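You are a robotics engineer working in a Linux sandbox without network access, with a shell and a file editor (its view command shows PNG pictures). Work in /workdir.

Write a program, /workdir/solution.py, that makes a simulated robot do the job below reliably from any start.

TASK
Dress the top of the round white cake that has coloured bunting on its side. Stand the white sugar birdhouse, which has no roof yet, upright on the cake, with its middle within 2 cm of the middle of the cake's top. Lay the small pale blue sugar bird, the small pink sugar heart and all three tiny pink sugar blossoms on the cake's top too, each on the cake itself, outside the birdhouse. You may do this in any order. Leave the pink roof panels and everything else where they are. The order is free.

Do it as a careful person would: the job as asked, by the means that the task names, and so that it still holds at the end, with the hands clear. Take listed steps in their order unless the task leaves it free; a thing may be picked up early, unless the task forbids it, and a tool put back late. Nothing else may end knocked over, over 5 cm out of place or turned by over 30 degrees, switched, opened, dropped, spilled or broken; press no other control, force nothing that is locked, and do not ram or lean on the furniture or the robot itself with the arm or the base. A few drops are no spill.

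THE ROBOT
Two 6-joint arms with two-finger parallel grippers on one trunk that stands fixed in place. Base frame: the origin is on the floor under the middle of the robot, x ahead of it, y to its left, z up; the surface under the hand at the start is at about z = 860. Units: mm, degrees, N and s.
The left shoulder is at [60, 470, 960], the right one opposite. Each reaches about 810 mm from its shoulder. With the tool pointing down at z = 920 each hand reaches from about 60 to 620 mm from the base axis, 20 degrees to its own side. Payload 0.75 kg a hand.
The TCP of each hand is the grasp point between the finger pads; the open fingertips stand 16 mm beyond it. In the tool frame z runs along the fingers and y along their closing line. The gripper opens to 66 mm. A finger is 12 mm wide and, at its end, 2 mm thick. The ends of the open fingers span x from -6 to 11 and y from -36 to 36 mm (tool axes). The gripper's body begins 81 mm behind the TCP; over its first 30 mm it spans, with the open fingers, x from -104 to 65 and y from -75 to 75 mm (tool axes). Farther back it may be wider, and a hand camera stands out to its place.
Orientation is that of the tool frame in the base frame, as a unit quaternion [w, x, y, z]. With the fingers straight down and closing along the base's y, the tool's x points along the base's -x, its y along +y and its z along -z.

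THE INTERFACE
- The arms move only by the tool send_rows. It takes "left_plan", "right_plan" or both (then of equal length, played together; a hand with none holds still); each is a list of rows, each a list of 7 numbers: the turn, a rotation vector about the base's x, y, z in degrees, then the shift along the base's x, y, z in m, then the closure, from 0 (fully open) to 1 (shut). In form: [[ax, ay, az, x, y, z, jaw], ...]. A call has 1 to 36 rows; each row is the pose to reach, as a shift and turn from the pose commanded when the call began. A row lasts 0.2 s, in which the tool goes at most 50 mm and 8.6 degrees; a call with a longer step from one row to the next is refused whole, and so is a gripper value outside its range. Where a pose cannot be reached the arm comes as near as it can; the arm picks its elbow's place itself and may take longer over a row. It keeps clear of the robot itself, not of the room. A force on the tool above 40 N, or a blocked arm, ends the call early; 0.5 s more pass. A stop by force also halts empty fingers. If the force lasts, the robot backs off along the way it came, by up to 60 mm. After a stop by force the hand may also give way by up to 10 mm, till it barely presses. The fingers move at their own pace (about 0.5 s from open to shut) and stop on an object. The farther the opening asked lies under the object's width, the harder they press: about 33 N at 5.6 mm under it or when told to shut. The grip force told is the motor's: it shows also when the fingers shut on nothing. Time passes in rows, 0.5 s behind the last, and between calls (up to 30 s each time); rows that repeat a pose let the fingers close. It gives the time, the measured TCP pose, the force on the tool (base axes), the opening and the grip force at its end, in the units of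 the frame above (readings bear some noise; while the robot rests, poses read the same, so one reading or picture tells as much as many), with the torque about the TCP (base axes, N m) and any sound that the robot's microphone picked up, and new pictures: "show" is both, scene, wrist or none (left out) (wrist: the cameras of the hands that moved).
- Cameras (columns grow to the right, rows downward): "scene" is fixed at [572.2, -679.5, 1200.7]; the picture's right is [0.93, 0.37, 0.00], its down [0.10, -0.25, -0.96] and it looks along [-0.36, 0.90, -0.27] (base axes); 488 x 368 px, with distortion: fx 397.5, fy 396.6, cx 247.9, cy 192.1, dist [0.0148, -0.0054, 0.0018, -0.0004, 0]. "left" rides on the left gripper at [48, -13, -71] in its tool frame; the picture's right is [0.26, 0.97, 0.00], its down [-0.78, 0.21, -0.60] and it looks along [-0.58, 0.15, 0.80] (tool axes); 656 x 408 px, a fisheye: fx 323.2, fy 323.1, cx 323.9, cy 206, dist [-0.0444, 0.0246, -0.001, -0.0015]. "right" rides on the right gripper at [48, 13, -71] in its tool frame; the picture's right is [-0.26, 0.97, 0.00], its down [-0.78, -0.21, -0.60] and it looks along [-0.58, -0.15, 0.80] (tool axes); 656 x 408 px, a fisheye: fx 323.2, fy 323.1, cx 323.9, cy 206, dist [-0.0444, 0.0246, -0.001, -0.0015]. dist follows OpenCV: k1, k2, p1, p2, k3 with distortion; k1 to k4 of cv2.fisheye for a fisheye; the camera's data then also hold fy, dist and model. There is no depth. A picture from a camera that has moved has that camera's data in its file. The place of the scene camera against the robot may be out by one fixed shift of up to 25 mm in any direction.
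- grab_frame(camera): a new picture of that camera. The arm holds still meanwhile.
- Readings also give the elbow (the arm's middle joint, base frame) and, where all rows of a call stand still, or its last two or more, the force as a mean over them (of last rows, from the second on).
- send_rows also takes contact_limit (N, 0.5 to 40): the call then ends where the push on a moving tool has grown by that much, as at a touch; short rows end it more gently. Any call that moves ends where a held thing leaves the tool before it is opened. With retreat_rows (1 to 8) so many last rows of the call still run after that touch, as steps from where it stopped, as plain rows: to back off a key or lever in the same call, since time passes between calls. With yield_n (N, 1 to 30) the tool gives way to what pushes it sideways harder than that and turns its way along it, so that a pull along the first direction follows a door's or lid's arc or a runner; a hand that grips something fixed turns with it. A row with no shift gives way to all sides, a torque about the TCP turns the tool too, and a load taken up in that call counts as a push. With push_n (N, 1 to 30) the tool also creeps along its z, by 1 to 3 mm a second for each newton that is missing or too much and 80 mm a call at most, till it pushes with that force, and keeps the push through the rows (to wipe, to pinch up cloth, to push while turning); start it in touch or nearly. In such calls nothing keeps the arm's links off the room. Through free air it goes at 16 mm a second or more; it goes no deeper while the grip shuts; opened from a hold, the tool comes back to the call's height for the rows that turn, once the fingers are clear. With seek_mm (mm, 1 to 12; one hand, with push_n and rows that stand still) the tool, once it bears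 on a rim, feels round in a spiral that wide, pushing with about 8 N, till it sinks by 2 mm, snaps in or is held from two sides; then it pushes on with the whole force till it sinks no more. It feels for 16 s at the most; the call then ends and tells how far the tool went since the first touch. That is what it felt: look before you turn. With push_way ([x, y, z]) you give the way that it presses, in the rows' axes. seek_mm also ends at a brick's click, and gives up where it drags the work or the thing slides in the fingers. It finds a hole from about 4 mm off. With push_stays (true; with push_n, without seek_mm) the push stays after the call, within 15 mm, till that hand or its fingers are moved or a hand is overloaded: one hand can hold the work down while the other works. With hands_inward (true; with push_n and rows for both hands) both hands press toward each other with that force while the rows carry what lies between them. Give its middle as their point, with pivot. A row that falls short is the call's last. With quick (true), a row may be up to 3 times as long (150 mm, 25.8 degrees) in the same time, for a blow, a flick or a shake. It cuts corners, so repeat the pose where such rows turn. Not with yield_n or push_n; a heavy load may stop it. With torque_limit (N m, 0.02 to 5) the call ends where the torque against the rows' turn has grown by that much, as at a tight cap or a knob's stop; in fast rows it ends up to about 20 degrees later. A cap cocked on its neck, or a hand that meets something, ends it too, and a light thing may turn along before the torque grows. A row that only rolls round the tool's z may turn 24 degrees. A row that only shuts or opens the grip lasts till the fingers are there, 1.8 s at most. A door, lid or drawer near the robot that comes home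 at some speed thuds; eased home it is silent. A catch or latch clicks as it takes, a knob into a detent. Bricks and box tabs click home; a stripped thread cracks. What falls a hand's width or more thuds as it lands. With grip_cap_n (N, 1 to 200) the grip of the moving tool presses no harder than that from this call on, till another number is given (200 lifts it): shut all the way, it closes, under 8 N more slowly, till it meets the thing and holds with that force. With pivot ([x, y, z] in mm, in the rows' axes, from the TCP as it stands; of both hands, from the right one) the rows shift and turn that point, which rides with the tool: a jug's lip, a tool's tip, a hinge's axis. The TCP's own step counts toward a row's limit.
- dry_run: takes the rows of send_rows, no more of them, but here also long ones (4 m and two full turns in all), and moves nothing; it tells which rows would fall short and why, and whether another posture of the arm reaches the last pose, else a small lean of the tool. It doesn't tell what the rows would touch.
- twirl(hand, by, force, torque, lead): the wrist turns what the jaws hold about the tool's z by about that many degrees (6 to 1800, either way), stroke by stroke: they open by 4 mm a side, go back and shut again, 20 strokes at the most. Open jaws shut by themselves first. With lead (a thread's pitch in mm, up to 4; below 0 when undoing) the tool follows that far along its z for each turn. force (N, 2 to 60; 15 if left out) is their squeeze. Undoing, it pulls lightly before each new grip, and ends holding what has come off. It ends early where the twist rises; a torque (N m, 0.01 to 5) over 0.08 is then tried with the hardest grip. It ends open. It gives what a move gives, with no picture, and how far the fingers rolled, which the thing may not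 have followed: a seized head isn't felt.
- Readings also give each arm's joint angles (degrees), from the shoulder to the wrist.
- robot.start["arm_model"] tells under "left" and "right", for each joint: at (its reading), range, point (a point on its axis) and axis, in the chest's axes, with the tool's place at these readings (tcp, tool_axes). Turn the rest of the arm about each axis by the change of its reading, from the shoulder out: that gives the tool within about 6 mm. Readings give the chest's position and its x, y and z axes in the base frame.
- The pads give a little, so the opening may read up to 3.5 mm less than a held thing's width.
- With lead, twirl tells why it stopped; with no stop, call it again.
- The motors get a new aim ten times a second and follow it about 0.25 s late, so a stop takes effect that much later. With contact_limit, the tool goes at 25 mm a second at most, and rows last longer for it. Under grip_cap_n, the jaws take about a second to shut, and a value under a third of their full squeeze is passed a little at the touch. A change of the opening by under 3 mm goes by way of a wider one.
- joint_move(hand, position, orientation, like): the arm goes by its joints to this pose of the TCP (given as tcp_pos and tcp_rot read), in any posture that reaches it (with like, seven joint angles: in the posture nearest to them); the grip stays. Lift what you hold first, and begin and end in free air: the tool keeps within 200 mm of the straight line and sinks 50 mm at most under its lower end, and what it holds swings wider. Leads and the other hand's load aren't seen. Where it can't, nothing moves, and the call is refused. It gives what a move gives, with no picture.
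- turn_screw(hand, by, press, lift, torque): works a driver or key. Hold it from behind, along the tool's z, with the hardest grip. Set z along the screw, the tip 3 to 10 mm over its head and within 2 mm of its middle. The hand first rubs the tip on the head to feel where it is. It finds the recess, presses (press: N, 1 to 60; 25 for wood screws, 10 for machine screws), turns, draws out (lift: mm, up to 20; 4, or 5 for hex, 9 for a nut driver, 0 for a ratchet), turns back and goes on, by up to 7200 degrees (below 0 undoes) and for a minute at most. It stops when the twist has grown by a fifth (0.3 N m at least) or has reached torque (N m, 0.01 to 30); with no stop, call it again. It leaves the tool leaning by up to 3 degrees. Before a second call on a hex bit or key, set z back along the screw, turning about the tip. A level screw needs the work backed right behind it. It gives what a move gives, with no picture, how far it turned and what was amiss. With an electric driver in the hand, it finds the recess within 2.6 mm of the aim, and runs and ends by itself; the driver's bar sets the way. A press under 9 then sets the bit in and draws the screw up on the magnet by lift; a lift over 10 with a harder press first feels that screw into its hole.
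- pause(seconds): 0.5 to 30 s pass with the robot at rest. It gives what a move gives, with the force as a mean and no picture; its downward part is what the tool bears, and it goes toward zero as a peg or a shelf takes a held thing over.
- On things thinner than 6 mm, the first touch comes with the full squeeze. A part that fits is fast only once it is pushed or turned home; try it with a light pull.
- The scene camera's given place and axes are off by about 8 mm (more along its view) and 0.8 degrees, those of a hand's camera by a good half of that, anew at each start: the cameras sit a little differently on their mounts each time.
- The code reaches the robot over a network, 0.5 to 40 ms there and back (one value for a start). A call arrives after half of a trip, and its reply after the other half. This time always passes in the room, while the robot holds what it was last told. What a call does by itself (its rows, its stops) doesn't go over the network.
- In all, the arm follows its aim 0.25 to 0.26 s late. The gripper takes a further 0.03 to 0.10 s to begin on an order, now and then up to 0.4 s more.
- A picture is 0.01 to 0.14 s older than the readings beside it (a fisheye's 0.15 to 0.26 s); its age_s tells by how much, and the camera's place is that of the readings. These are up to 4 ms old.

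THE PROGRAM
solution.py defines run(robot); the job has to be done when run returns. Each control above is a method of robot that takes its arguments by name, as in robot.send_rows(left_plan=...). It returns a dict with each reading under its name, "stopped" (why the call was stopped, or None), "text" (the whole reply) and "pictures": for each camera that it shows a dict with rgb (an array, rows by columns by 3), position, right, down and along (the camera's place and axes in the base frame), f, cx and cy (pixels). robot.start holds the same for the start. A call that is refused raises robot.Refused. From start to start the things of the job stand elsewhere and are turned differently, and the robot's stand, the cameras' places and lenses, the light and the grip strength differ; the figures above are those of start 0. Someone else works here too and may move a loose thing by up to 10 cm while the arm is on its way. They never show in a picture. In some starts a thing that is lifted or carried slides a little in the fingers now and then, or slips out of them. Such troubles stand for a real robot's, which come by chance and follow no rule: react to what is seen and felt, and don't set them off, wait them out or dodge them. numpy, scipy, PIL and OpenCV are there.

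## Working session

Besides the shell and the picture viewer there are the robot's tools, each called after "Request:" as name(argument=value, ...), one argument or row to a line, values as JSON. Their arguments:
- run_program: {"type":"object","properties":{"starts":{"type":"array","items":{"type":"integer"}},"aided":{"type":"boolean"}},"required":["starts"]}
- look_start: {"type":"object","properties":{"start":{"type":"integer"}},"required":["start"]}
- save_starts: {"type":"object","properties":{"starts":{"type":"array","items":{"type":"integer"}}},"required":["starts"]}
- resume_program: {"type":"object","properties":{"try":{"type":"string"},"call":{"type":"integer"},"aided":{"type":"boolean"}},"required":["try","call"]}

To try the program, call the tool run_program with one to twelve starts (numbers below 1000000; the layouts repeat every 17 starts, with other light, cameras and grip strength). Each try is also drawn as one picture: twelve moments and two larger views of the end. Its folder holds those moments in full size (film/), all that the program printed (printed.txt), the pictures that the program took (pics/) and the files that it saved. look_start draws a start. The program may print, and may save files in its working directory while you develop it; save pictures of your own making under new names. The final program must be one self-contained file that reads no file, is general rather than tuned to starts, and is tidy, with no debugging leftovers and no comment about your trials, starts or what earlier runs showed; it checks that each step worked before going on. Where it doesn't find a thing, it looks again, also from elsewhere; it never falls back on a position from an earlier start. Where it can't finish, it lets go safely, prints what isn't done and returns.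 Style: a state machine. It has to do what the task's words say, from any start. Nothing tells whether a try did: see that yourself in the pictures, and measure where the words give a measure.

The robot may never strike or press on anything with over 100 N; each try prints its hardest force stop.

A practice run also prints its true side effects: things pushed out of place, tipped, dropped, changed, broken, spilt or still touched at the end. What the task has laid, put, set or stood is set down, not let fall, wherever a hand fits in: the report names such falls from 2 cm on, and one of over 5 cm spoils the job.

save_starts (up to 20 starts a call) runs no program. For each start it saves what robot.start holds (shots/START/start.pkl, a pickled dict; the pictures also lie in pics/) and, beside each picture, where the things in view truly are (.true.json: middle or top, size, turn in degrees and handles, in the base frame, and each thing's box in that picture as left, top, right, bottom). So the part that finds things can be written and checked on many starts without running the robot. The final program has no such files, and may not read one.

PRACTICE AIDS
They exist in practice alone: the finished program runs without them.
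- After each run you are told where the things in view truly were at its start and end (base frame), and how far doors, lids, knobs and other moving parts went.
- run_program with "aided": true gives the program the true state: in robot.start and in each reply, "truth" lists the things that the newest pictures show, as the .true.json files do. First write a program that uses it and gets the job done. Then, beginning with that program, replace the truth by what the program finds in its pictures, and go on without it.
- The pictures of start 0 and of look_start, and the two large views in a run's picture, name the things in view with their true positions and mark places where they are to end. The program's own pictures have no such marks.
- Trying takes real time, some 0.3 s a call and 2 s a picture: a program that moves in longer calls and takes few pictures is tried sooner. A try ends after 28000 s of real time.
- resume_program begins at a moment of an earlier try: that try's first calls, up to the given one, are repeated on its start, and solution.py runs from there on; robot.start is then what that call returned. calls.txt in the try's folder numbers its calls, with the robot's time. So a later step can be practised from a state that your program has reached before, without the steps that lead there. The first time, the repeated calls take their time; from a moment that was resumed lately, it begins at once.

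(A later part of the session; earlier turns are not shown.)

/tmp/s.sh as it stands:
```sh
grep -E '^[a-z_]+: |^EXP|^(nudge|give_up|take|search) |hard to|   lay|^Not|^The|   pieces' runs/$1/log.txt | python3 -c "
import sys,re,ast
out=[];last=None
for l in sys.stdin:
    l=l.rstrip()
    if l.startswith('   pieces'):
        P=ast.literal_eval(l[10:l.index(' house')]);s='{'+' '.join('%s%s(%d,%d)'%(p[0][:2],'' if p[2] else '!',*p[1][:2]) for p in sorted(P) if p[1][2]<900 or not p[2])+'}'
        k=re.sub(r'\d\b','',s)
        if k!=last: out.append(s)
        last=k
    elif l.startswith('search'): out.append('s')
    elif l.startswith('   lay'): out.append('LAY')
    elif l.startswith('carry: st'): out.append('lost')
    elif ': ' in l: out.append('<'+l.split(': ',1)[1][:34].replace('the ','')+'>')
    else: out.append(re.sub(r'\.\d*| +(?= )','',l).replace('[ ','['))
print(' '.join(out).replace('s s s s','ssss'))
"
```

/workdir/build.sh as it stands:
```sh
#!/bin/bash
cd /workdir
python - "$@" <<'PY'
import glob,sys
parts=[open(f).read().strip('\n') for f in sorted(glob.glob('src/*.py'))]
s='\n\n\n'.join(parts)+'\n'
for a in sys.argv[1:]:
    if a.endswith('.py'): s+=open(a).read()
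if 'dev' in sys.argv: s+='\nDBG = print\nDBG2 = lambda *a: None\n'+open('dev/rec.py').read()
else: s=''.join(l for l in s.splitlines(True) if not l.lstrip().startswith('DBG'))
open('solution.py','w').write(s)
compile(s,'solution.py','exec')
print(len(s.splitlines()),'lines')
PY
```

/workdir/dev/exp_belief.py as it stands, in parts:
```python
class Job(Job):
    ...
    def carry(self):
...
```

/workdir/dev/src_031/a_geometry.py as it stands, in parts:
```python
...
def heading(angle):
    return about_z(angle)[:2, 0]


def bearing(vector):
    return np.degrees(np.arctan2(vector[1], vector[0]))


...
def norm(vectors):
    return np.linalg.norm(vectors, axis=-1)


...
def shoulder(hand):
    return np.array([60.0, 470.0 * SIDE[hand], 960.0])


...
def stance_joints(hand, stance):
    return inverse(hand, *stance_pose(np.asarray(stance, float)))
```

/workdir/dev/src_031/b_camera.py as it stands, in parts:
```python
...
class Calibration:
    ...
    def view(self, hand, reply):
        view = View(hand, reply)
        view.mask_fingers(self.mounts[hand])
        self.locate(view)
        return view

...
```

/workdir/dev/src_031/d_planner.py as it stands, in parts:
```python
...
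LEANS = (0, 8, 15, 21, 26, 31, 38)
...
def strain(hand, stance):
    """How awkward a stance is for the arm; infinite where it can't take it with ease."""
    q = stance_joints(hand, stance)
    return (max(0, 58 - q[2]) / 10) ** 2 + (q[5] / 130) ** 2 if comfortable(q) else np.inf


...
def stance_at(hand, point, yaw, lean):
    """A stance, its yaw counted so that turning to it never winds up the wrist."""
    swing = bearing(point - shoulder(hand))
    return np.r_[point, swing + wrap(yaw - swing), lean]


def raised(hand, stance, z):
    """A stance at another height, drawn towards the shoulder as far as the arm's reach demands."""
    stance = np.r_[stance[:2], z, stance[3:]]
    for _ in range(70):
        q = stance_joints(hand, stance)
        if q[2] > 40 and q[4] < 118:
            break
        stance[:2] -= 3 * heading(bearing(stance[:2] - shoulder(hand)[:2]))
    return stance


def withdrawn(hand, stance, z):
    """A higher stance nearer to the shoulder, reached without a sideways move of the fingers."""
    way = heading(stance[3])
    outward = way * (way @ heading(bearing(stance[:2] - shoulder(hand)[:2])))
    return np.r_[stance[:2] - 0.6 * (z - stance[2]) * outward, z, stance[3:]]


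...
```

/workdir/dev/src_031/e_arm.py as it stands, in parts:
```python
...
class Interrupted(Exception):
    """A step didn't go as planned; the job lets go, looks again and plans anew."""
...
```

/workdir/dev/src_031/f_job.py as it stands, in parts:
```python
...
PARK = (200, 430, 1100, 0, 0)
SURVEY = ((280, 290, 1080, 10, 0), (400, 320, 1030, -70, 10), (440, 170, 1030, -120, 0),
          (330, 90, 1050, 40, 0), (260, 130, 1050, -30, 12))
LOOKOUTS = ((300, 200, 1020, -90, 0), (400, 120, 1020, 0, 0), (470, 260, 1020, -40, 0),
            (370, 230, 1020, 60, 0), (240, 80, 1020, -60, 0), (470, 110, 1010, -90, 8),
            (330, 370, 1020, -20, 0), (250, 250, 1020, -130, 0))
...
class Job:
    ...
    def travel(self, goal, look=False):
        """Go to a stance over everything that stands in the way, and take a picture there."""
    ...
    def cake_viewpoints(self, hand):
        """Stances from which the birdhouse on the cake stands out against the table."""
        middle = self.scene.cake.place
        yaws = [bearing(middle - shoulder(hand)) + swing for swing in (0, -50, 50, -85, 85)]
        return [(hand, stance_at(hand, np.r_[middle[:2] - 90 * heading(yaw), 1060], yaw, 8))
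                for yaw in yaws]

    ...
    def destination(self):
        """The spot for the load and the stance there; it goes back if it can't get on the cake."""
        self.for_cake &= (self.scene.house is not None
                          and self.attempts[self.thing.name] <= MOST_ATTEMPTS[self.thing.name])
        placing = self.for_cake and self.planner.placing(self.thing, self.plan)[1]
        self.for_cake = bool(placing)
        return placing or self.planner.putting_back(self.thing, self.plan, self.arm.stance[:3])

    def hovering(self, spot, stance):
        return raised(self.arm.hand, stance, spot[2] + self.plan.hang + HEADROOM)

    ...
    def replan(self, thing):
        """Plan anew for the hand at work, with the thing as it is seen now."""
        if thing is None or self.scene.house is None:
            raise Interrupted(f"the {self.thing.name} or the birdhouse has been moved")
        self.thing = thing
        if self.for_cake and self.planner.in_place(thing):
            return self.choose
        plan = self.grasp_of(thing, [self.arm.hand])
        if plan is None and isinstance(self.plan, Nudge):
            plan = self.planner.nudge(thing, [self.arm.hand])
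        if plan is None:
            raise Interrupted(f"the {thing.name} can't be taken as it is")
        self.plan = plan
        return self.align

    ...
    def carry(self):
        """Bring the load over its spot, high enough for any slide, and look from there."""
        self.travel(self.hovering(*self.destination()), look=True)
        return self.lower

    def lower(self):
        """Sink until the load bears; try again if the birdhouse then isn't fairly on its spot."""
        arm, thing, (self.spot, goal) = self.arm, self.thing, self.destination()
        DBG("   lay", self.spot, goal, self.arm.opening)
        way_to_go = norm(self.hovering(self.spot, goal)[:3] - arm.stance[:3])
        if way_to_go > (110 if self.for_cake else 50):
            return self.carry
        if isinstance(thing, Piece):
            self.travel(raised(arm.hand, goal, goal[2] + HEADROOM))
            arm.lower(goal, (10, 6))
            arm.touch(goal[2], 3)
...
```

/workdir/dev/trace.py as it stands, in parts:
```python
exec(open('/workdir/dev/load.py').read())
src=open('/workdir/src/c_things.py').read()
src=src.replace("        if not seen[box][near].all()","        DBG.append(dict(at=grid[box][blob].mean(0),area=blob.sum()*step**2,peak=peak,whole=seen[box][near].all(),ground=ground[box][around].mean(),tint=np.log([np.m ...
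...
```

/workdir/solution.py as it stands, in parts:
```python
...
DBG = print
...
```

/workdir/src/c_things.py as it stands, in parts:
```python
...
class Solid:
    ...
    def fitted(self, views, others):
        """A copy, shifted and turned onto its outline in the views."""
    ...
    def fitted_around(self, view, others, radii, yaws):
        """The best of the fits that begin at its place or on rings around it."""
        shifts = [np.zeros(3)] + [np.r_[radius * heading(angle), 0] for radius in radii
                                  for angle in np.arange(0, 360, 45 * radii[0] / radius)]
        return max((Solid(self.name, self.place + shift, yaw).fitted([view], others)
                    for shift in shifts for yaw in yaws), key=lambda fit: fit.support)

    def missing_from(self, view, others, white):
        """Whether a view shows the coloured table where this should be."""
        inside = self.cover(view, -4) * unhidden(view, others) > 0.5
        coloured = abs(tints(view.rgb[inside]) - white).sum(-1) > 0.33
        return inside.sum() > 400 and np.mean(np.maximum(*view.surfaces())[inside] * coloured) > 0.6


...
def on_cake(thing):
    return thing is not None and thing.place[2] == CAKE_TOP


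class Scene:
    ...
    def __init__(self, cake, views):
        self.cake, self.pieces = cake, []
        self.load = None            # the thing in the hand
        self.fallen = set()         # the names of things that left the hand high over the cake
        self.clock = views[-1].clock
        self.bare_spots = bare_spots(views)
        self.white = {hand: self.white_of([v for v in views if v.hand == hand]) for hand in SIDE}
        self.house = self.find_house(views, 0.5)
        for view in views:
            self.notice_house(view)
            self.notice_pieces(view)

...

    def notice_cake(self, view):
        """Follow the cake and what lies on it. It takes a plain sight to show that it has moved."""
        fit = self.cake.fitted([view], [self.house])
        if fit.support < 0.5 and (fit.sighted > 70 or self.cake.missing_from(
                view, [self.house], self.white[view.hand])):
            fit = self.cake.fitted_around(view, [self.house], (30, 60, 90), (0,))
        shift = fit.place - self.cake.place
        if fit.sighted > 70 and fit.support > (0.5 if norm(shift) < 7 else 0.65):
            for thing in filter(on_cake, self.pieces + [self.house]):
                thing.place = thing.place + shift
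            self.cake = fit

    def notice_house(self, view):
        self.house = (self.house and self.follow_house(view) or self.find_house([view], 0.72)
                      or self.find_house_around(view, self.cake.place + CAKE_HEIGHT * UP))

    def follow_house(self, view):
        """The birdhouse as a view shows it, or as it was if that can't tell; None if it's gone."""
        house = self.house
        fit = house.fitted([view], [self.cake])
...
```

```bash
cd /workdir && for r in runs/038*; do echo "== $r"; bash /tmp/s.sh $(basename $r); done; grep -v -E "^   (lower|touch|close)" runs/038_start122/log.txt | sed -n '38,$p' | cut -c1-330
```

```text
== runs/038_start122
{bi(471,317) bl(392,-231) bl(463,284) bl(468,-162) he(353,282)} take bird [471 315 882 21 0] LAY {bl(392,-231) bl(463,284) bl(468,-162) he(353,282)} take heart [354 279 882 -94 0] LAY {bl(392,-231) bl(463,285) bl(468,-162)} take blossom [463 284 882 -23 8] EXP cake belief shifted LAY The blossom is hard to see where it was set down {bl(392,-231) bl(433,81) bl(468,-162)} <blossom can't be taken as it i> take blossom [470 -161 882 78 8] LAY {bl(392,-231) bl(433,80)} take blossom [392 -230 882 33 15] LAY {bl(433,80)} nudge blossom [444 74 882 -150 21] {bl(420,102)} take blossom [418 101 882 -149 26] LAY {} EXP house belief shifted EXP forget house <birdhouse isn't under hand> <a pose was out of reach> <a pose was out of reach> <a pose was out of reach> give_up birdhouse [139 -373 1100 180 31] <bird, birdhouse>
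== runs/038_start126
{bi(420,126) bl(240,-73) bl(433,-110) bl(481,238) he(260,150)} take bird [419 128 882 -69 15] LAY {bl(240,-73) bl(433,-110) bl(481,237) he(260,150)} take heart [260 147 882 -38 8] LAY {bl(240,-73) bl(433,-110) bl(481,237)} take blossom [481 236 882 -22 15] EXP cake belief shifted LAY The blossom is hard to see where it was set down {bl(240,-73) bl(433,-110) bl(479,48)} take blossom [477 48 882 -97 21] LAY {bl(240,-73) bl(433,-110)} take blossom [241 -73 882 49 8] LAY {bl(436,-109)} EXP house belief shifted <birdhouse or birdhouse has> s s take birdhouse [455 -155 973 -1 8] LAY {bl(432,-115)} take blossom [437 -108 882 116 8] LAY {} take birdhouse [464 -235 973 29 8] LAY The cake is dressed
== runs/038_start128
{bi(438,195) bl(404,-278) bl(468,-138) bl(503,143) he(373,183)} take bird [436 192 882 44 8] LAY {bl(404,-278) bl(468,-138) bl(500,142) he(373,183)} <heart isn't under hand> {bl(404,-278) bl(468,-138) bl(502,144)} take blossom [502 142 882 -22 8] LAY {bl(404,-278) bl(468,-138)} take blossom [468 -137 882 56 15] EXP cake belief shifted LAY {bl(404,-278)} take blossom [404 -277 882 37 8] LAY {} ssss {he(322,209)} take heart [324 209 882 -41 15] LAY {} EXP house belief shifted EXP forget house <birdhouse isn't under hand> s take birdhouse [533 -107 973 -1 21] LAY The cake is dressed
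== runs/038_start132
{bi(512,204) bl(416,-114) bl(427,306) bl(471,-274) he(435,104)} take bird [513 205 882 -61 0] LAY {bl(416,-114) bl(427,306) bl(471,-274) he(435,104)} take heart [434 103 882 -166 8] LAY {bl(416,-114) bl(427,306) bl(471,-274)} take blossom [428 306 882 -10 15] EXP cake belief shifted LAY The blossom is hard to see where it was set down {bl(416,-114) bl(471,-274) bl(509,50)} take blossom [509 49 882 -59 15] LAY {bl(416,-114) bl(471,-274)} take blossom [472 -273 882 76 0] LAY {bl(417,-115)} EXP house belief shifted <birdhouse or birdhouse has> s take birdhouse [481 -165 973 0 8] LAY take blossom [417 -114 882 110 8] LAY {} take birdhouse [465 -236 973 31 8] LAY The cake is dressed
   lay [298.99  58.98 960.  ] [ 298.99   58.98  960.   -120.      0.  ] 17.0
let_go bird [ 299.   59.  959. -120.    0.]
verify bird [ 299.   59.  985. -120.    0.]
   [pic 13 call 41 t 113.8]
   house fit [  32.74 -132.18    0.  ] -1 0 0.0
choose bird [ 299.   59. 1020. -120.    0.]
   pieces [('heart', [353.0, 282.0, 860.0], 1), ('blossom', [463.0, 284.0, 860.0], 1), ('blossom', [392.0, -231.0, 860.0], 1), ('blossom', [468.0, -162.0, 860.0], 1), ('bird', [301.0, 59.0, 960.0], 1)] house [380.27 -83.78 860.  ] cake [347.52  48.39 860.  ]
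approach heart [ 299.   59. 1020. -120.    0.]
   [pic 14 call 42 t 118.0]
   house fit [  33.15 -133.12    0.  ] -1 0 0.0
align heart [354. 279. 977. -92.   0.]
   [pic 15 call 45 t 126.3]
   house fit [  33.15 -133.12    0.  ] -1 0 0.0
   moved [ 0.33 -0.06  0.  ] [354.34 279.16 860.   -92.6    0.  ] gap 44.8
take heart [354. 279. 882. -94.   0.]
   width 12.9 13.8 [-0.32  0.88  0.94]
carry heart [354. 279. 876. -93.   0.]
   [pic 16 call 55 t 143.6]
   house fit [  32.5  -134.55    0.  ] -1 0 0.0
lower heart [ 323.   92.  977. -120.    0.]
   lay [323.26  93.2  960.  ] [ 323.26   93.2   960.   -120.      0.  ] 12.9
let_go heart [ 323.   93.  961. -120.    0.]
verify heart [ 323.   93.  985. -120.    0.]
   [pic 17 call 65 t 154.8]
   house fit [  33.6  -133.83    0.  ] -1 22 0.65
choose heart [ 323.   93. 1020. -120.    0.]
   pieces [('blossom', [463.0, 285.0, 860.0], 1), ('blossom', [392.0, -231.0, 860.0], 1), ('blossom', [468.0, -162.0, 860.0], 1), ('bird', [302.0, 61.0, 960.0], 1), ('heart', [323.0, 96.0, 960.0], 1)] house [380.27 -83.78 860.  ] cake [347.39  51.05 860.  ]
approach blossom [ 323.   93. 1020. -120.    0.]
   [pic 18 call 66 t 161.5]
   house fit [  32.88 -134.84    0.  ] -1 0 0.0
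align blossom [449. 290. 977. -21.   8.]
   [pic 19 call 69 t 170.9]
   house fit [  32.88 -134.84    0.  ] -1 0 0.0
   moved [ 0.67 -0.63  0.  ] [464.07 283.44 860.   -20.42   8.  ] gap 60.0
take blossom [463. 284. 882. -23.   8.]
   width 9.3 10.7 [0.27 0.37 1.21]
carry blossom [464. 283. 875. -20.   8.]
EXP cake belief shifted
   [pic 20 call 78 t 189.6]
   house fit [  13.32 -165.7     0.  ] 1 52 0.5
lower blossom [415.  71. 977. -40.   8.]
   lay [415.32  70.87 960.  ] [415.32  70.87 960.   -40.     8.  ] 9.3
let_go blossom [415.  71. 959. -40.   8.]
verify blossom [415.  71. 985. -40.   8.]
   [pic 21 call 87 t 201.2]
   house fit [  12.9  -164.84    0.  ] -1 10 0.0
   [pic 22 call 88 t 204.2]
   house fit [  33.37 -135.99    0.  ] 1 27 0.67
   [pic 23 call 89 t 208.4]
   house fit [  33.42 -133.16    0.  ] -1 56 0.82
   [pic 24 call 90 t 214.7]
   house fit [  33.44 -132.44    0.  ] 1 41 0.77
   [pic 25 call 91 t 222.6]
   house fit [  34.31 -134.45    0.  ] -2 43 0.56
   [pic 26 call 93 t 233.2]
   house fit [  34.95 -133.09    0.  ] 2 67 0.85
The blossom is hard to see where it was set down.
choose blossom [ 289.   37. 1060.   33.    8.]
   pieces [('blossom', [392.0, -231.0, 860.0], 1), ('blossom', [468.0, -162.0, 860.0], 1), ('bird', [299.0, 57.0, 960.0], 1), ('heart', [322.0, 93.0, 960.0], 1), ('blossom', [433.0, 81.0, 860.0], 1)] house [381.23 -84.99 860.  ] cake [346.28  48.1  860.  ]
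approach blossom [ 289.   37. 1060.   33.    8.]
   [pic 27 call 95 t 244.4]
   house fit [  33.82 -133.68    0.  ] 2 0 0.0
approach: the blossom can't be taken as it is
recover blossom [ 444.  126.  977. -152.   21.]
   [pic 28 call 98 t 248.6]
   house fit [  34.81 -137.69    0.  ] -1 25 0.51
choose blossom [ 431.  160. 1037. -152.   21.]
   pieces [('blossom', [392.0, -231.0, 860.0], 1), ('blossom', [468.0, -162.0, 860.0], 1), ('bird', [301.0, 57.0, 960.0], 1), ('heart', [324.0, 94.0, 960.0], 1), ('blossom', [433.0, 80.0, 860.0], 1)] house [381.23 -84.99 860.  ] cake [347.77  48.79 860.  ]
approach blossom [ 431.  160. 1037. -152.   21.]
   [pic 29 call 101 t 263.7]
   house fit [  34.05 -133.24    0.  ] 0 44 0.79
align blossom [ 465. -177.  977.   78.    8.]
   [pic 30 call 104 t 270.2]
   house fit [  32.83 -132.32    0.  ] -1 14 0.54
   moved [-0.18 -0.01  0.  ] [ 469.32 -161.36  860.     80.13    8.  ] gap 16.4
take blossom [ 470. -161.  882.   78.    8.]
   width 9.0 10.3 [ 1.13 -1.16  1.54]
carry blossom [ 469. -161.  876.   80.    8.]
   [pic 31 call 113 t 286.3]
   house fit [  35.37 -131.42    0.  ] 1 79 0.87
lower blossom [323.   6. 977.  60.   8.]
   lay [322.27   4.41 960.  ] [322.27   4.41 960.    60.     8.  ] 9.0
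let_go blossom [322.   4. 962.  60.   8.]
verify blossom [322.   4. 985.  60.   8.]
   [pic 32 call 122 t 298.4]
   house fit [  32.74 -131.22    0.  ] 1 116 0.9
choose blossom [ 308.  -22. 1020.   60.    0.]
   pieces [('blossom', [392.0, -231.0, 860.0], 1), ('bird', [302.0, 56.0, 960.0], 1), ('heart', [323.0, 92.0, 960.0], 1), ('blossom', [433.0, 80.0, 860.0], 1), ('blossom', [322.0, 3.0, 960.0], 1)] house [381.82 -83.95 860.  ] cake [349.07  47.26 860.  ]
approach blossom [ 308.  -22. 1020.   60.    0.]
   [pic 33 call 123 t 303.2]
   house fit [  30.42 -132.35    0.  ] 0 37 0.76
align blossom [ 367. -248.  977.   34.   15.]
   [pic 34 call 126 t 313.1]
   house fit [  31.16 -131.25    0.  ] 0 24 0.67
   moved [ 0.32 -0.06  0.  ] [ 392.77 -230.48  860.     33.43   15.  ] gap 51.7
take blossom [ 392. -230.  882.   33.   15.]
   width 9.1 10.7 [ 1.33 -1.52  0.79]
carry blossom [ 393. -230.  876.   33.   15.]
   [pic 35 call 135 t 330.5]
   house fit [  34.45 -129.66    0.  ] 0 29 0.71
lower blossom [374.   5. 977.  60.  15.]
   lay [371.32   3.77 960.  ] [371.32   3.77 960.    60.    15.  ] 9.1
let_go blossom [371.   4. 963.  60.  15.]
verify blossom [371.   4. 985.  60.  15.]
   [pic 36 call 144 t 343.2]
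   house fit [  32.99 -131.15    0.  ] 0 129 0.91
choose blossom [ 342.  -41. 1020.   60.    0.]
   pieces [('bird', [303.0, 57.0, 960.0], 1), ('heart', [322.0, 92.0, 960.0], 1), ('blossom', [433.0, 80.0, 860.0], 1), ('blossom', [323.0, 2.0, 960.0], 1), ('blossom', [369.0, 4.0, 960.0], 1)] house [381.37 -83.74 860.  ] cake [348.38  47.41 860.  ]
approach blossom [ 342.  -41. 1020.   60.    0.]
   [pic 37 call 147 t 359.4]
   house fit [  33.47 -132.37    0.  ] 0 4 0.0
align blossom [ 444.  122.  977. -150.   21.]
   [pic 38 call 150 t 371.0]
   house fit [  33.47 -132.37    0.  ] 0 0 0.0
nudge blossom [ 444.   74.  882. -150.   21.]
   stroke [ 440.91   67.84  860.   -150.     21.  ] [-17.5   30.31   0.     0.     0.  ] [433.77  80.21 860.  ] True
   nudged [ 2.09 -2.63 -3.22] [16.6, -14.5, 5.1]
   [pic 39 call 163 t 391.7]
   house fit [  33.52 -132.57    0.  ] 0 3 0.0
choose blossom [ 449.  132.  977. -150.   21.]
   pieces [('bird', [303.0, 58.0, 960.0], 1), ('heart', [322.0, 94.0, 960.0], 1), ('blossom', [323.0, 4.0, 960.0], 1), ('blossom', [368.0, 6.0, 960.0], 1), ('blossom', [420.0, 102.0, 860.0], 1)] house [381.37 -83.74 860.  ] cake [347.8   48.84 860.  ]
approach blossom [ 449.  132.  977. -150.   21.]
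   [pic 40 call 164 t 393.6]
   house fit [  21.4  -130.86    0.  ] 5 3 0.2
align blossom [ 450.  131.  977. -148.   21.]
   [pic 41 call 167 t 402.7]
   house fit [  33.81 -132.38    0.  ] 0 0 0.0
   moved [0.6  0.04 0.  ] [ 418.94  101.42  860.   -150.55   26.  ] gap 3.0
take blossom [ 418.  101.  882. -149.   26.]
   width 9.0 10.4 [-0.39 -0.72  0.28]
carry blossom [ 419.  101.  876. -151.   26.]
   [pic 42 call 176 t 420.9]
   house fit [  32.9  -131.67    0.  ] 0 11 0.48
lower blossom [392.  29. 977. -60.  26.]
   lay [395.49  38.45 960.  ] [395.49  38.45 960.   -60.    26.  ] 9.0
let_go blossom [395.  38. 958. -60.  26.]
verify blossom [395.  38. 985. -60.  26.]
   [pic 43 call 186 t 435.4]
   house fit [  32.6  -132.68    0.  ] 1 35 0.74
choose blossom [ 373.   67. 1020.  -60.    0.]
   pieces [('bird', [303.0, 58.0, 960.0], 1), ('heart', [323.0, 94.0, 960.0], 1), ('blossom', [325.0, 6.0, 960.0], 1), ('blossom', [369.0, 7.0, 960.0], 1), ('blossom', [397.0, 40.0, 960.0], 1)] house [381.37 -83.74 860.  ] cake [348.64  48.75 860.  ]
approach birdhouse [ 373.   67. 1020.  -60.    0.]
EXP house belief shifted
   [pic 44 call 188 t 446.2]
   house fit [  37.84 -160.37    0.  ] 24 124 0.07
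align birdhouse [ 345. -129. 1011.   20.   21.]
   [pic 45 call 192 t 458.9]
   house fit [  33.08 -128.78    0.  ] 4 36 0.73
EXP forget house
align: the birdhouse isn't under the hand
recover birdhouse [ 365. -103.  973.  180.   31.]
   [pic 46 call 195 t 467.4]
recover: a pose was out of reach
recover birdhouse [ 145. -367. 1100.  180.   31.]
recover: a pose was out of reach
recover birdhouse [ 142. -370. 1100.  180.   31.]
recover: a pose was out of reach
give_up birdhouse [ 139. -373. 1100.  180.   31.]
Not done, or not seen done: bird, birdhouse
```

```bash
cd /workdir && python - <<'EOF'
import pickle,numpy as np
L=pickle.load(open('runs/038_start122/log.pkl','rb'))
for h in ('left','right'):
    m=L[0][2]['arm_model'][h]
    print(h,[ (j['range']) for j in (m['joints'] if isinstance(m,dict) else m)])
for k in (195,196): print([l for l in L[k][2]['text'].splitlines() if 'reach' in l or 'right_joint' in l])
EOF
python - <<'EOF'
p='/workdir/src/d_planner.py';s=open(p).read()
old=s[s.index('def raised(hand, stance, z):'):s.index('def withdrawn(')]
new='''def raised(hand, stance, z):
    """A stance at another height; nearer to the shoulder, or leant less, if the arm needs that."""
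    outward = heading(bearing(stance[:2] - shoulder(hand)[:2]))
    for share, back in itertools.product((1, 0.75, 0.5, 0.25, 0), range(0, 211, 3)):
        moved = np.r_[stance[:2] - back * outward, z, stance[3], share * stance[4]]
        q = stance_joints(hand, moved)
        if q[2] > 40 and q[4] < 118:
            break
    return moved


'''
s=s.replace(old,new);open(p,'w').write(s)
EOF
cat > /tmp/n8.py <<'EOF'
exec(open('/workdir/dev/load.py').read())
exec(open('/workdir/src/f_job.py').read())
rng=np.random.default_rng(0)
def path(hand,a,b):
    Q=np.array([stance_joints(hand,a+s*(b-a)) for s in np.linspace(0,1,15)]);return Q
def ext(Q): return np.r_[Q.min(0),Q.max(0)]
R={}
n=0
while n<500:
    hand='left';lvl=rng.choice([860,882,960]);p=np.r_[rng.uniform(200,600),rng.uniform(-120,420),lvl]
    if lvl==960: p[:2]=rng.uniform([280,-70],[450,120])
    st=stance_at(hand,p,rng.uniform(0,360),rng.choice(LEANS))
    if not np.isfinite(strain(hand,st)): continue
    n+=1
    for safe in (977,1068):
        def add(name,a,b):
            Q=path(hand,a,b);R.setdefault((name,safe),[]).append((ext(Q),a,b));return b
        def look_at(cur,s,rise):
            rise=max(rise,safe-s[2]);back=rise*np.tan(np.radians(s[4]))*heading(s[3]);g=s+np.r_[-back,rise,0,0];return raised(hand,g,g[2])
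        a=add('rise',st,raised(hand,st,safe))
        b=add('look',a,look_at(a,a,50))
        add('park',b,np.array(PARK,float))
        lo=np.array((SURVEY+LOOKOUTS)[rng.integers(13)],float);lo=raised(hand,lo,max(lo[2],safe))
        add('lookout',b,lo)
        c=add('approach',lo,look_at(lo,st,129 if lvl==882 else 60))
        add('hover',c,a)
        if lvl==882: add('held',st,raised(hand,st,safe+82))
for k,v in R.items():
    E=np.array([e[0] for e in v]);print(k,E[:,:6].min(0).round(),E[:,6:].max(0).round(),'q4>120',(E[:,10]>120).sum(),'q3>85',(np.maximum(-E[:,3],E[:,9])>85).sum(),'q5>165',(np.maximum(-E[:,5],E[:,11])>165).sum(),len(E))
EOF
python /tmp/n8.py
```

```text
('rise', 977) [ -85.  -43.   40.  -55.   20. -155.] [ 16.  56. 160.  55. 118. 154.] q4>120 0 q3>85 0 q5>165 0 500
('look', 977) [ -93.  -47.   40.  -41.   34. -154.] [ 28.  45. 146.  41. 118. 154.] q4>120 0 q3>85 0 q5>165 0 500
('park', 977) [ -93.  -49.   40.  -39.   42. -154.] [ 28.  40. 138.  39. 118. 154.] q4>120 0 q3>85 0 q5>165 0 500
('lookout', 977) [ -93.  -47.   39.  -39.   42. -154.] [ 28.  40. 138.  39. 118. 154.] q4>120 0 q3>85 0 q5>165 0 500
('approach', 977) [-116.  -51.   38.  -41.   35. -154.] [ 46.  45. 145.  40. 118. 154.] q4>120 0 q3>85 0 q5>165 0 500
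('hover', 977) [-116.  -51.   40.  -41.   34. -154.] [ 46.  45. 146.  41. 118. 154.] q4>120 0 q3>85 0 q5>165 0 500
('rise', 1068) [ -85.  -45.   40.  -55.   20. -155.] [ 16.  56. 160.  55. 118. 154.] q4>120 0 q3>85 0 q5>165 0 500
('look', 1068) [ -93.  -45.   40.  -41.   50. -153.] [ 28.  35. 129.  40. 118. 154.] q4>120 0 q3>85 0 q5>165 0 500
('park', 1068) [ -93.  -46.   40.  -41.   59. -153.] [ 28.  30. 119.  40. 118. 154.] q4>120 0 q3>85 0 q5>165 0 500
('lookout', 1068) [ -93.  -45.   24.  -41.   59. -153.] [ 28.  37. 119.  40. 118. 154.] q4>120 0 q3>85 0 q5>165 0 500
('approach', 1068) [-132.  -55.   38.  -39.   48. -154.] [ 56.  35. 130.  39. 118. 155.] q4>120 0 q3>85 0 q5>165 0 500
('hover', 1068) [-132.  -55.   40.  -39.   48. -154.] [ 56.  35. 130.  39. 118. 155.] q4>120 0 q3>85 0 q5>165 0 500
('held', 977) [ -85.  -45.   40.  -48.   20. -154.] [ 16.  52. 160.  55. 118. 154.] q4>120 0 q3>85 0 q5>165 0 188
('held', 1068) [ -85.  -45.   40.  -48.   20. -154.] [ 16.  52. 160.  55. 118. 154.] q4>120 0 q3>85 0 q5>165 0 188Traceback (most recent call last):
  File "<stdin>", line 5, in <module>
KeyError: 'joints'
```

```bash
cd /workdir && python - <<'EOF'
import pickle,numpy as np
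L=pickle.load(open('runs/038_start122/log.pkl','rb'))
for h in ('left','right'):
    m=L[0][2]['arm_model'][h]
    print(h,m['range'])
for k in (195,196): print([l for l in L[k][2]['text'].splitlines() if 'reach' in l or 'right_joint' in l])
EOF
cat dev/exp_drop.py dev/exp_drop2.py; grep -h -E "^[a-z_]+: " runs/0{1[6-9],2*,30,32}_start*/log.txt | sed -E 's/[0-9]+/N/g' | sort | uniq -c | sort -rn | cut -c1-170
```

```text
left [[-175.0, 175.0], [-104.0, 70.0], [0.0, 0.0], [2.0, 178.0], [-175.0, 175.0], [-105.0, 126.0], [-175.0, 175.0]]
right [[-175.0, 175.0], [-104.0, 70.0], [0.0, 0.0], [2.0, 178.0], [-175.0, 175.0], [-105.0, 126.0], [-175.0, 175.0]]
['right_joint angles: [28.5, -27.4, 0.0, 109.6, 17.3, 125.3, -147.2]', 'right hand out of reach, approached as far as the arm can: row 14 (row 14: joint 5 at its end (1 is at the shoulder); short by 21.0 mm and 0.0 degrees)']
['right_joint angles: [28.2, -28.3, 0.0, 110.4, 17.2, 125.5, -147.5]', 'right hand out of reach, approached as far as the arm can: row 1 (row 1: joint 5 at its end (1 is at the shoulder); short by 6.0 mm and 0.0 degrees)']


class Job(Job):
    phase = 0

    def finish(self):
        if self.phase == 0:
            self.phase = 1
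            for piece in self.scene.pieces:
                if piece.name == "blossom" and self.planner.grasp(piece):
                    piece.fell = True
                    return self.choose
        return super().finish()

    def carry(self):
        if self.phase == 1 and self.thing.name == "blossom":
            self.phase = 2
            arm, house = self.arm, self.scene.house
            inside = int(self.robot.start["left_tcp_pos"][0] * 10) % 2
            other = min(self.scene.pieces, key=lambda p: norm(p.place - arm.stance[:3]))
            way = (other.place - house.place)[:2]
            target = house.place[:2] if inside else house.place[:2] + 37 * heading(bearing(way) + 22)
            print("EXP drop, inside:", inside, target)
            self.travel(raised(arm.hand, np.r_[target, 1068, arm.stance[3:]], 1068))
            arm.grip(20)
            arm.grip(0)
            self.follow_load()
        return super().carry()


class Job(Job):
    dropped = None

    def carry(self):
        if self.dropped is None:
            self.dropped = Counter()
            self.rng = np.random.default_rng(int(abs(self.robot.start["left_tcp_pos"][0] * 100 + self.robot.start["right_tcp_pos"][1] * 7)))
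        name, arm = self.thing.name, self.arm
        if isinstance(self.thing, Piece) and self.dropped[name] < 1:
            self.dropped[name] += 1
            goal = self.hovering(*self.destination())
            way = bearing(arm.stance[:2] - self.scene.cake.place[:2]) + self.rng.uniform(-25, 25)
            target = self.scene.cake.place[:2] + self.rng.uniform(72, 92) * heading(way)
            print("EXP drop", name, target)
            self.travel(raised(arm.hand, np.r_[target, goal[2:]], goal[2]))
            arm.grip(arm.opening + 8)
            arm.grip(0)
            self.follow_load()
        return super().carry()
     33 align: the blossom isn't under the hand
     29 carry: the blossom has left the fingers
     26 align: the bird isn't under the hand
     25 align: the heart isn't under the hand
     16 carry: the heart has left the fingers
     16 carry: the bird has left the fingers
     10 carry: stopped in row N (left hand): the held thing left the tool; the commanded pose is now the measured one
      9 align: the bird doesn't lie as it seemed to
      8 take: stopped in row N (left hand): the held thing left the tool; the commanded pose is now the measured one
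      7 take: the fingers missed the heart
      6 take: the fingers missed the blossom
      6 carry: stopped in row N (right hand): the held thing left the tool; the commanded pose is now the measured one
      4 take: the fingers missed the bird
      4 approach: the heart can't be taken as it is
      3 lower: stopped in row N (left hand): the held thing left the tool; the commanded pose is now the measured one
      3 align: the birdhouse isn't under the hand
      2 take: the bird has left the fingers
      2 recover: a pose was out of reach
      2 approach: the bird can't be taken as it is
      1 take: the heart has left the fingers
      1 recover: it found no way there; nothing moved
      1 nudge: stopped in row N (left hand): the force on the tool passed its limit at N N (the readings are from after the stop); the commanded pose is now the measured 
      1 lower: the birdhouse has slid in the fingers
      1 carry: a pose was out of reach
      1 approach: the blossom can't be taken as it is
      1 align: there is no room around the heart
      1 align: there is no room around the blossom
      1 align: there is no room around the bird
```

```bash
cd /workdir && cat > /tmp/n9.py <<'EOF'
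exec(open('/workdir/dev/load.py').read())
rng=np.random.default_rng(0);n=0;R={977:[],1068:[],1118:[]}
while n<1500:
    hand='left';p=np.r_[rng.uniform(200,600),rng.uniform(-120,420),860]
    st=stance_at(hand,p,rng.uniform(0,360),rng.choice(LEANS))
    if not np.isfinite(strain(hand,st)): continue
    n+=1
    for z in R:
        r=raised(hand,st,z);R[z].append((norm(r[:2]-st[:2]),st[4]-r[4]))
for z,v in R.items():
    v=np.array(v);print(z,np.percentile(v[:,0],[50,80,90,95,99,100]),(v[:,1]>0).mean())
EOF
python /tmp/n9.py
```

```text
977 [ 0.  0.  6. 21. 33. 75.] 0.0
1068 [  0.    30.    60.    78.   123.06 201.  ] 0.007333333333333333
1118 [  0.   69.6 102.  120.  165.  207. ] 0.07066666666666667
```

```bash
cd /workdir && python - <<'EOF'
p='/workdir/src/c_things.py';s=open(p).read()
old=s[s.index('    def notice_cake(self, view):'):s.index('    def notice_house(self, view):')]
new='''    def notice_cake(self, view):
        """Follow the cake and what lies on it. It takes a plain sight to show that it has moved."""
        cake, others = self.cake, [self.house]
        fit = cake.fitted([view], others)
        DBG('   cake fit', fit.place - cake.place, fit.sighted, round(fit.support, 2))
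        gone = fit.support < 0.35 and (
            fit.sighted > 70 or cake.missing_from(view, others, self.white[view.hand]))
        if gone:
            fit = cake.fitted_around(view, others, (30, 60, 90), (0,))
            DBG('   cake gone', fit.place - cake.place, fit.sighted, round(fit.support, 2))
        shift = fit.place - cake.place
        if fit.sighted > 70 and fit.support > (0.5 if norm(shift) < 8 else 0.62):
            for thing in filter(on_cake, self.pieces + others):
                thing.place = thing.place + shift
            self.cake, self.cake_in_doubt = fit, False
        elif gone or fit.sighted > 70 and norm(shift) >= 8:
            self.cake_in_doubt = True

'''
s=s.replace(old,new)
s=s.replace('''        self.load = None            # the thing in the hand
''','''        self.cake_in_doubt = False  # whether a picture has spoken against the cake's place
        self.load = None            # the thing in the hand
''')
open(p,'w').write(s)
p='/workdir/src/f_job.py';s=open(p).read()
s=s.replace('''        self.travel(self.hovering(*self.destination()), look=True)
        return self.lower
''','''        self.travel(self.hovering(*self.destination()), look=True)
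        return self.find_cake if self.for_cake and self.scene.cake_in_doubt else self.lower

    def find_cake(self):
        """Look from higher up, and then from aside, for a cake that doesn't seem to be in place."""
        hand, stance = self.arm.hand, self.arm.stance
        self.travel(raised(hand, stance, stance[2] + 45), look=True)
        for _, viewpoint in self.cake_viewpoints(hand):
            if self.scene.cake_in_doubt:
                self.travel(viewpoint, look=True)
        self.travel(self.hovering(*self.destination()), look=True)
        return self.lower
''')
s=s.replace('''            raise Interrupted(f"the {self.thing.name} or the birdhouse has been moved")
''','''            raise Interrupted(f"the {'birdhouse' if thing else self.thing.name} has been moved")
''')
open(p,'w').write(s)
p='/workdir/dev/exp_belief.py';s=open(p).read()
s=s.replace('''        return super().carry()''','''        elif self.for_cake and self.n_piece:
            self.n_piece = 0
            d = np.array([-25., 25, 0]); print("EXP cake belief shifted")
            for t in [sc.cake] + [p for p in sc.pieces if on_cake(p)]: t.place = t.place + d
        return super().carry()''')
open(p,'w').write(s)
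EOF
./build.sh dev dev/exp_belief.py
```

```text
1926 lines
```

Request:
run_program(
  starts=[122,126,128,132],
)

```text
start 122: the program ran to its end; ended at 1696 s after 672 calls; force stops 0; side effects: blossom was dropped, not set down; sugar blossom was let fall 9 cm into its place; picture: runs/039_start122/film.png
truly, at the start (base frame, mm): sugar bird middle [465.0, 319.0, 862.0], turned 65.0 degrees; display cake top top [340.0, 50.0, 960.0], turned -90.0 degrees; sugar blossom middle [386.0, -229.0, 862.0], turned 106.0 degrees; sugar blossom middle [462.0, -161.0, 862.0], turned -64.0 degrees; sugar blossom middle [457.0, 284.0, 862.0], turned 14.0 degrees; sugar heart middle [346.0, 281.0, 861.0], turned -48.0 degrees; sugar birdhouse middle [374.0, -83.0, 905.0], turned 0.0 degrees; display cake middle [340.0, 50.0, 910.0], turned -90.0 degrees; drying pad middle [635.0, 245.0, 869.0], turned -94.0 degrees; sugar roof panel middle [642.0, -103.0, 877.0], turned -84.0 degrees
truly, at the end (base frame, mm): sugar bird middle [293.0, 55.0, 962.0], turned -76.0 degrees; display cake top top [340.0, 50.0, 960.0], turned -90.0 degrees; sugar blossom middle [363.0, 6.0, 962.0], turned 132.0 degrees; sugar blossom middle [317.0, 6.0, 962.0], turned -84.0 degrees; sugar heart middle [313.0, 93.0, 961.0], turned -57.0 degrees; sugar birdhouse middle [340.0, 46.0, 1005.0], turned -35.0 degrees
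truly, parts that move: plunger button slides from 0 (shut) to 5 (open) mm: -0 at the start, -0 to -0 on the way, -0 at the end; turntable plate turns from 0 (shut) to 360 (open) degrees: -0 at the start, -0 to -0 on the way, -0 at the end
Not done, or not seen done: blossom

start 126: the program ran to its end; ended at 581 s after 251 calls; force stops 0; side effects: none; picture: runs/039_start126/film.png
truly, at the start (base frame, mm): sugar bird middle [423.0, 130.0, 862.0], turned -25.0 degrees; display cake top top [340.0, 0.0, 960.0], turned -90.0 degrees; sugar blossom middle [243.0, -71.0, 862.0], turned -93.0 degrees; sugar blossom middle [480.0, 241.0, 862.0], turned -19.0 degrees; sugar heart middle [259.0, 153.0, 861.0], turned -173.0 degrees; sugar birdhouse middle [459.0, -151.0, 905.0], turned 0.0 degrees; display cake middle [340.0, 0.0, 910.0], turned -90.0 degrees; sugar roof panel middle [642.0, -153.0, 877.0], turned -84.0 degrees
truly, at the end (base frame, mm): sugar bird middle [297.0, 15.0, 962.0], turned -76.0 degrees; display cake top top [340.0, 0.0, 960.0], turned -90.0 degrees; sugar blossom middle [315.0, -42.0, 962.0], turned -84.0 degrees; sugar blossom middle [326.0, 47.0, 962.0], turned -139.0 degrees; sugar blossom middle [369.0, -32.0, 962.0], turned -23.0 degrees; sugar heart middle [386.0, 1.0, 961.0], turned -83.0 degrees; sugar birdhouse middle [336.0, 0.0, 1005.0], turned 66.0 degrees
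truly, parts that move: plunger button slides from 0 (shut) to 5 (open) mm: -0 at the start, -0 to -0 on the way, -0 at the end; turntable plate turns from 0 (shut) to 360 (open) degrees: -0 at the start, -0 to -0 on the way, -0 at the end
The cake is dressed.

start 128: the program ran to its end; ended at 626 s after 258 calls; force stops 0; side effects: none; picture: runs/039_start128/film.png
truly, at the start (base frame, mm): sugar bird middle [438.0, 193.0, 862.0], turned 88.0 degrees; display cake top top [390.0, 0.0, 960.0], turned -90.0 degrees; sugar blossom middle [402.0, -278.0, 862.0], turned -72.0 degrees; sugar blossom middle [505.0, 139.0, 862.0], turned -20.0 degrees; sugar heart middle [376.0, 179.0, 861.0], turned -33.0 degrees; sugar birdhouse middle [547.0, -100.0, 905.0], turned 0.0 degrees; display cake middle [390.0, 0.0, 910.0], turned -90.0 degrees
truly, at the end (base frame, mm): sugar bird middle [435.0, -28.0, 962.0], turned -77.0 degrees; display cake top top [390.0, 1.0, 960.0], turned -90.0 degrees; sugar blossom middle [404.0, -46.0, 962.0], turned -111.0 degrees; sugar blossom middle [365.0, -40.0, 962.0], turned 167.0 degrees; sugar blossom middle [365.0, 42.0, 962.0], turned -40.0 degrees; sugar heart middle [338.0, 5.0, 961.0], turned -37.0 degrees; sugar birdhouse middle [392.0, 0.0, 1005.0], turned 54.0 degrees
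truly, parts that move: turntable plate turns from 0 (shut) to 360 (open) degrees: -0 at the start, -0 to -0 on the way, -0 at the end; plunger button slides from 0 (shut) to 5 (open) mm: -0 at the start, -0 to -0 on the way, -0 at the end
The cake is dressed.

start 132: the program ran to its end; ended at 604 s after 267 calls; force stops 0; side effects: none; picture: runs/039_start132/film.png
truly, at the start (base frame, mm): sugar bird middle [510.0, 203.0, 862.0], turned 162.0 degrees; display cake top top [340.0, 0.0, 960.0], turned -90.0 degrees; sugar blossom middle [471.0, -271.0, 862.0], turned -32.0 degrees; sugar blossom middle [428.0, 307.0, 862.0], turned -81.0 degrees; sugar heart middle [434.0, 107.0, 861.0], turned -122.0 degrees; sugar birdhouse middle [481.0, -163.0, 905.0], turned 0.0 degrees; display cake middle [340.0, 0.0, 910.0], turned -90.0 degrees; drying pad middle [635.0, 195.0, 869.0], turned -94.0 degrees; sugar disc middle [660.0, 197.0, 876.0], turned -90.0 degrees
truly, at the end (base frame, mm): sugar bird middle [293.0, 24.0, 962.0], turned 126.0 degrees; display cake top top [338.0, 1.0, 960.0], turned -90.0 degrees; sugar blossom middle [387.0, -10.0, 962.0], turned -84.0 degrees; sugar blossom middle [313.0, -42.0, 962.0], turned -47.0 degrees; sugar heart middle [363.0, 45.0, 961.0], turned -78.0 degrees; sugar birdhouse middle [342.0, 1.0, 1005.0], turned 55.0 degrees
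truly, parts that move: plunger button slides from 0 (shut) to 5 (open) mm: -0 at the start, -0 to -0 on the way, -0 at the end; turntable plate turns from 0 (shut) to 360 (open) degrees: -0 at the start, -0 to -0 on the way, -0 at the end; kitchen scale tare button slides from 0 (shut) to 2 (open) mm: -0 at the start, -0 to -0 on the way, -0 at the end
The cake is dressed.
```

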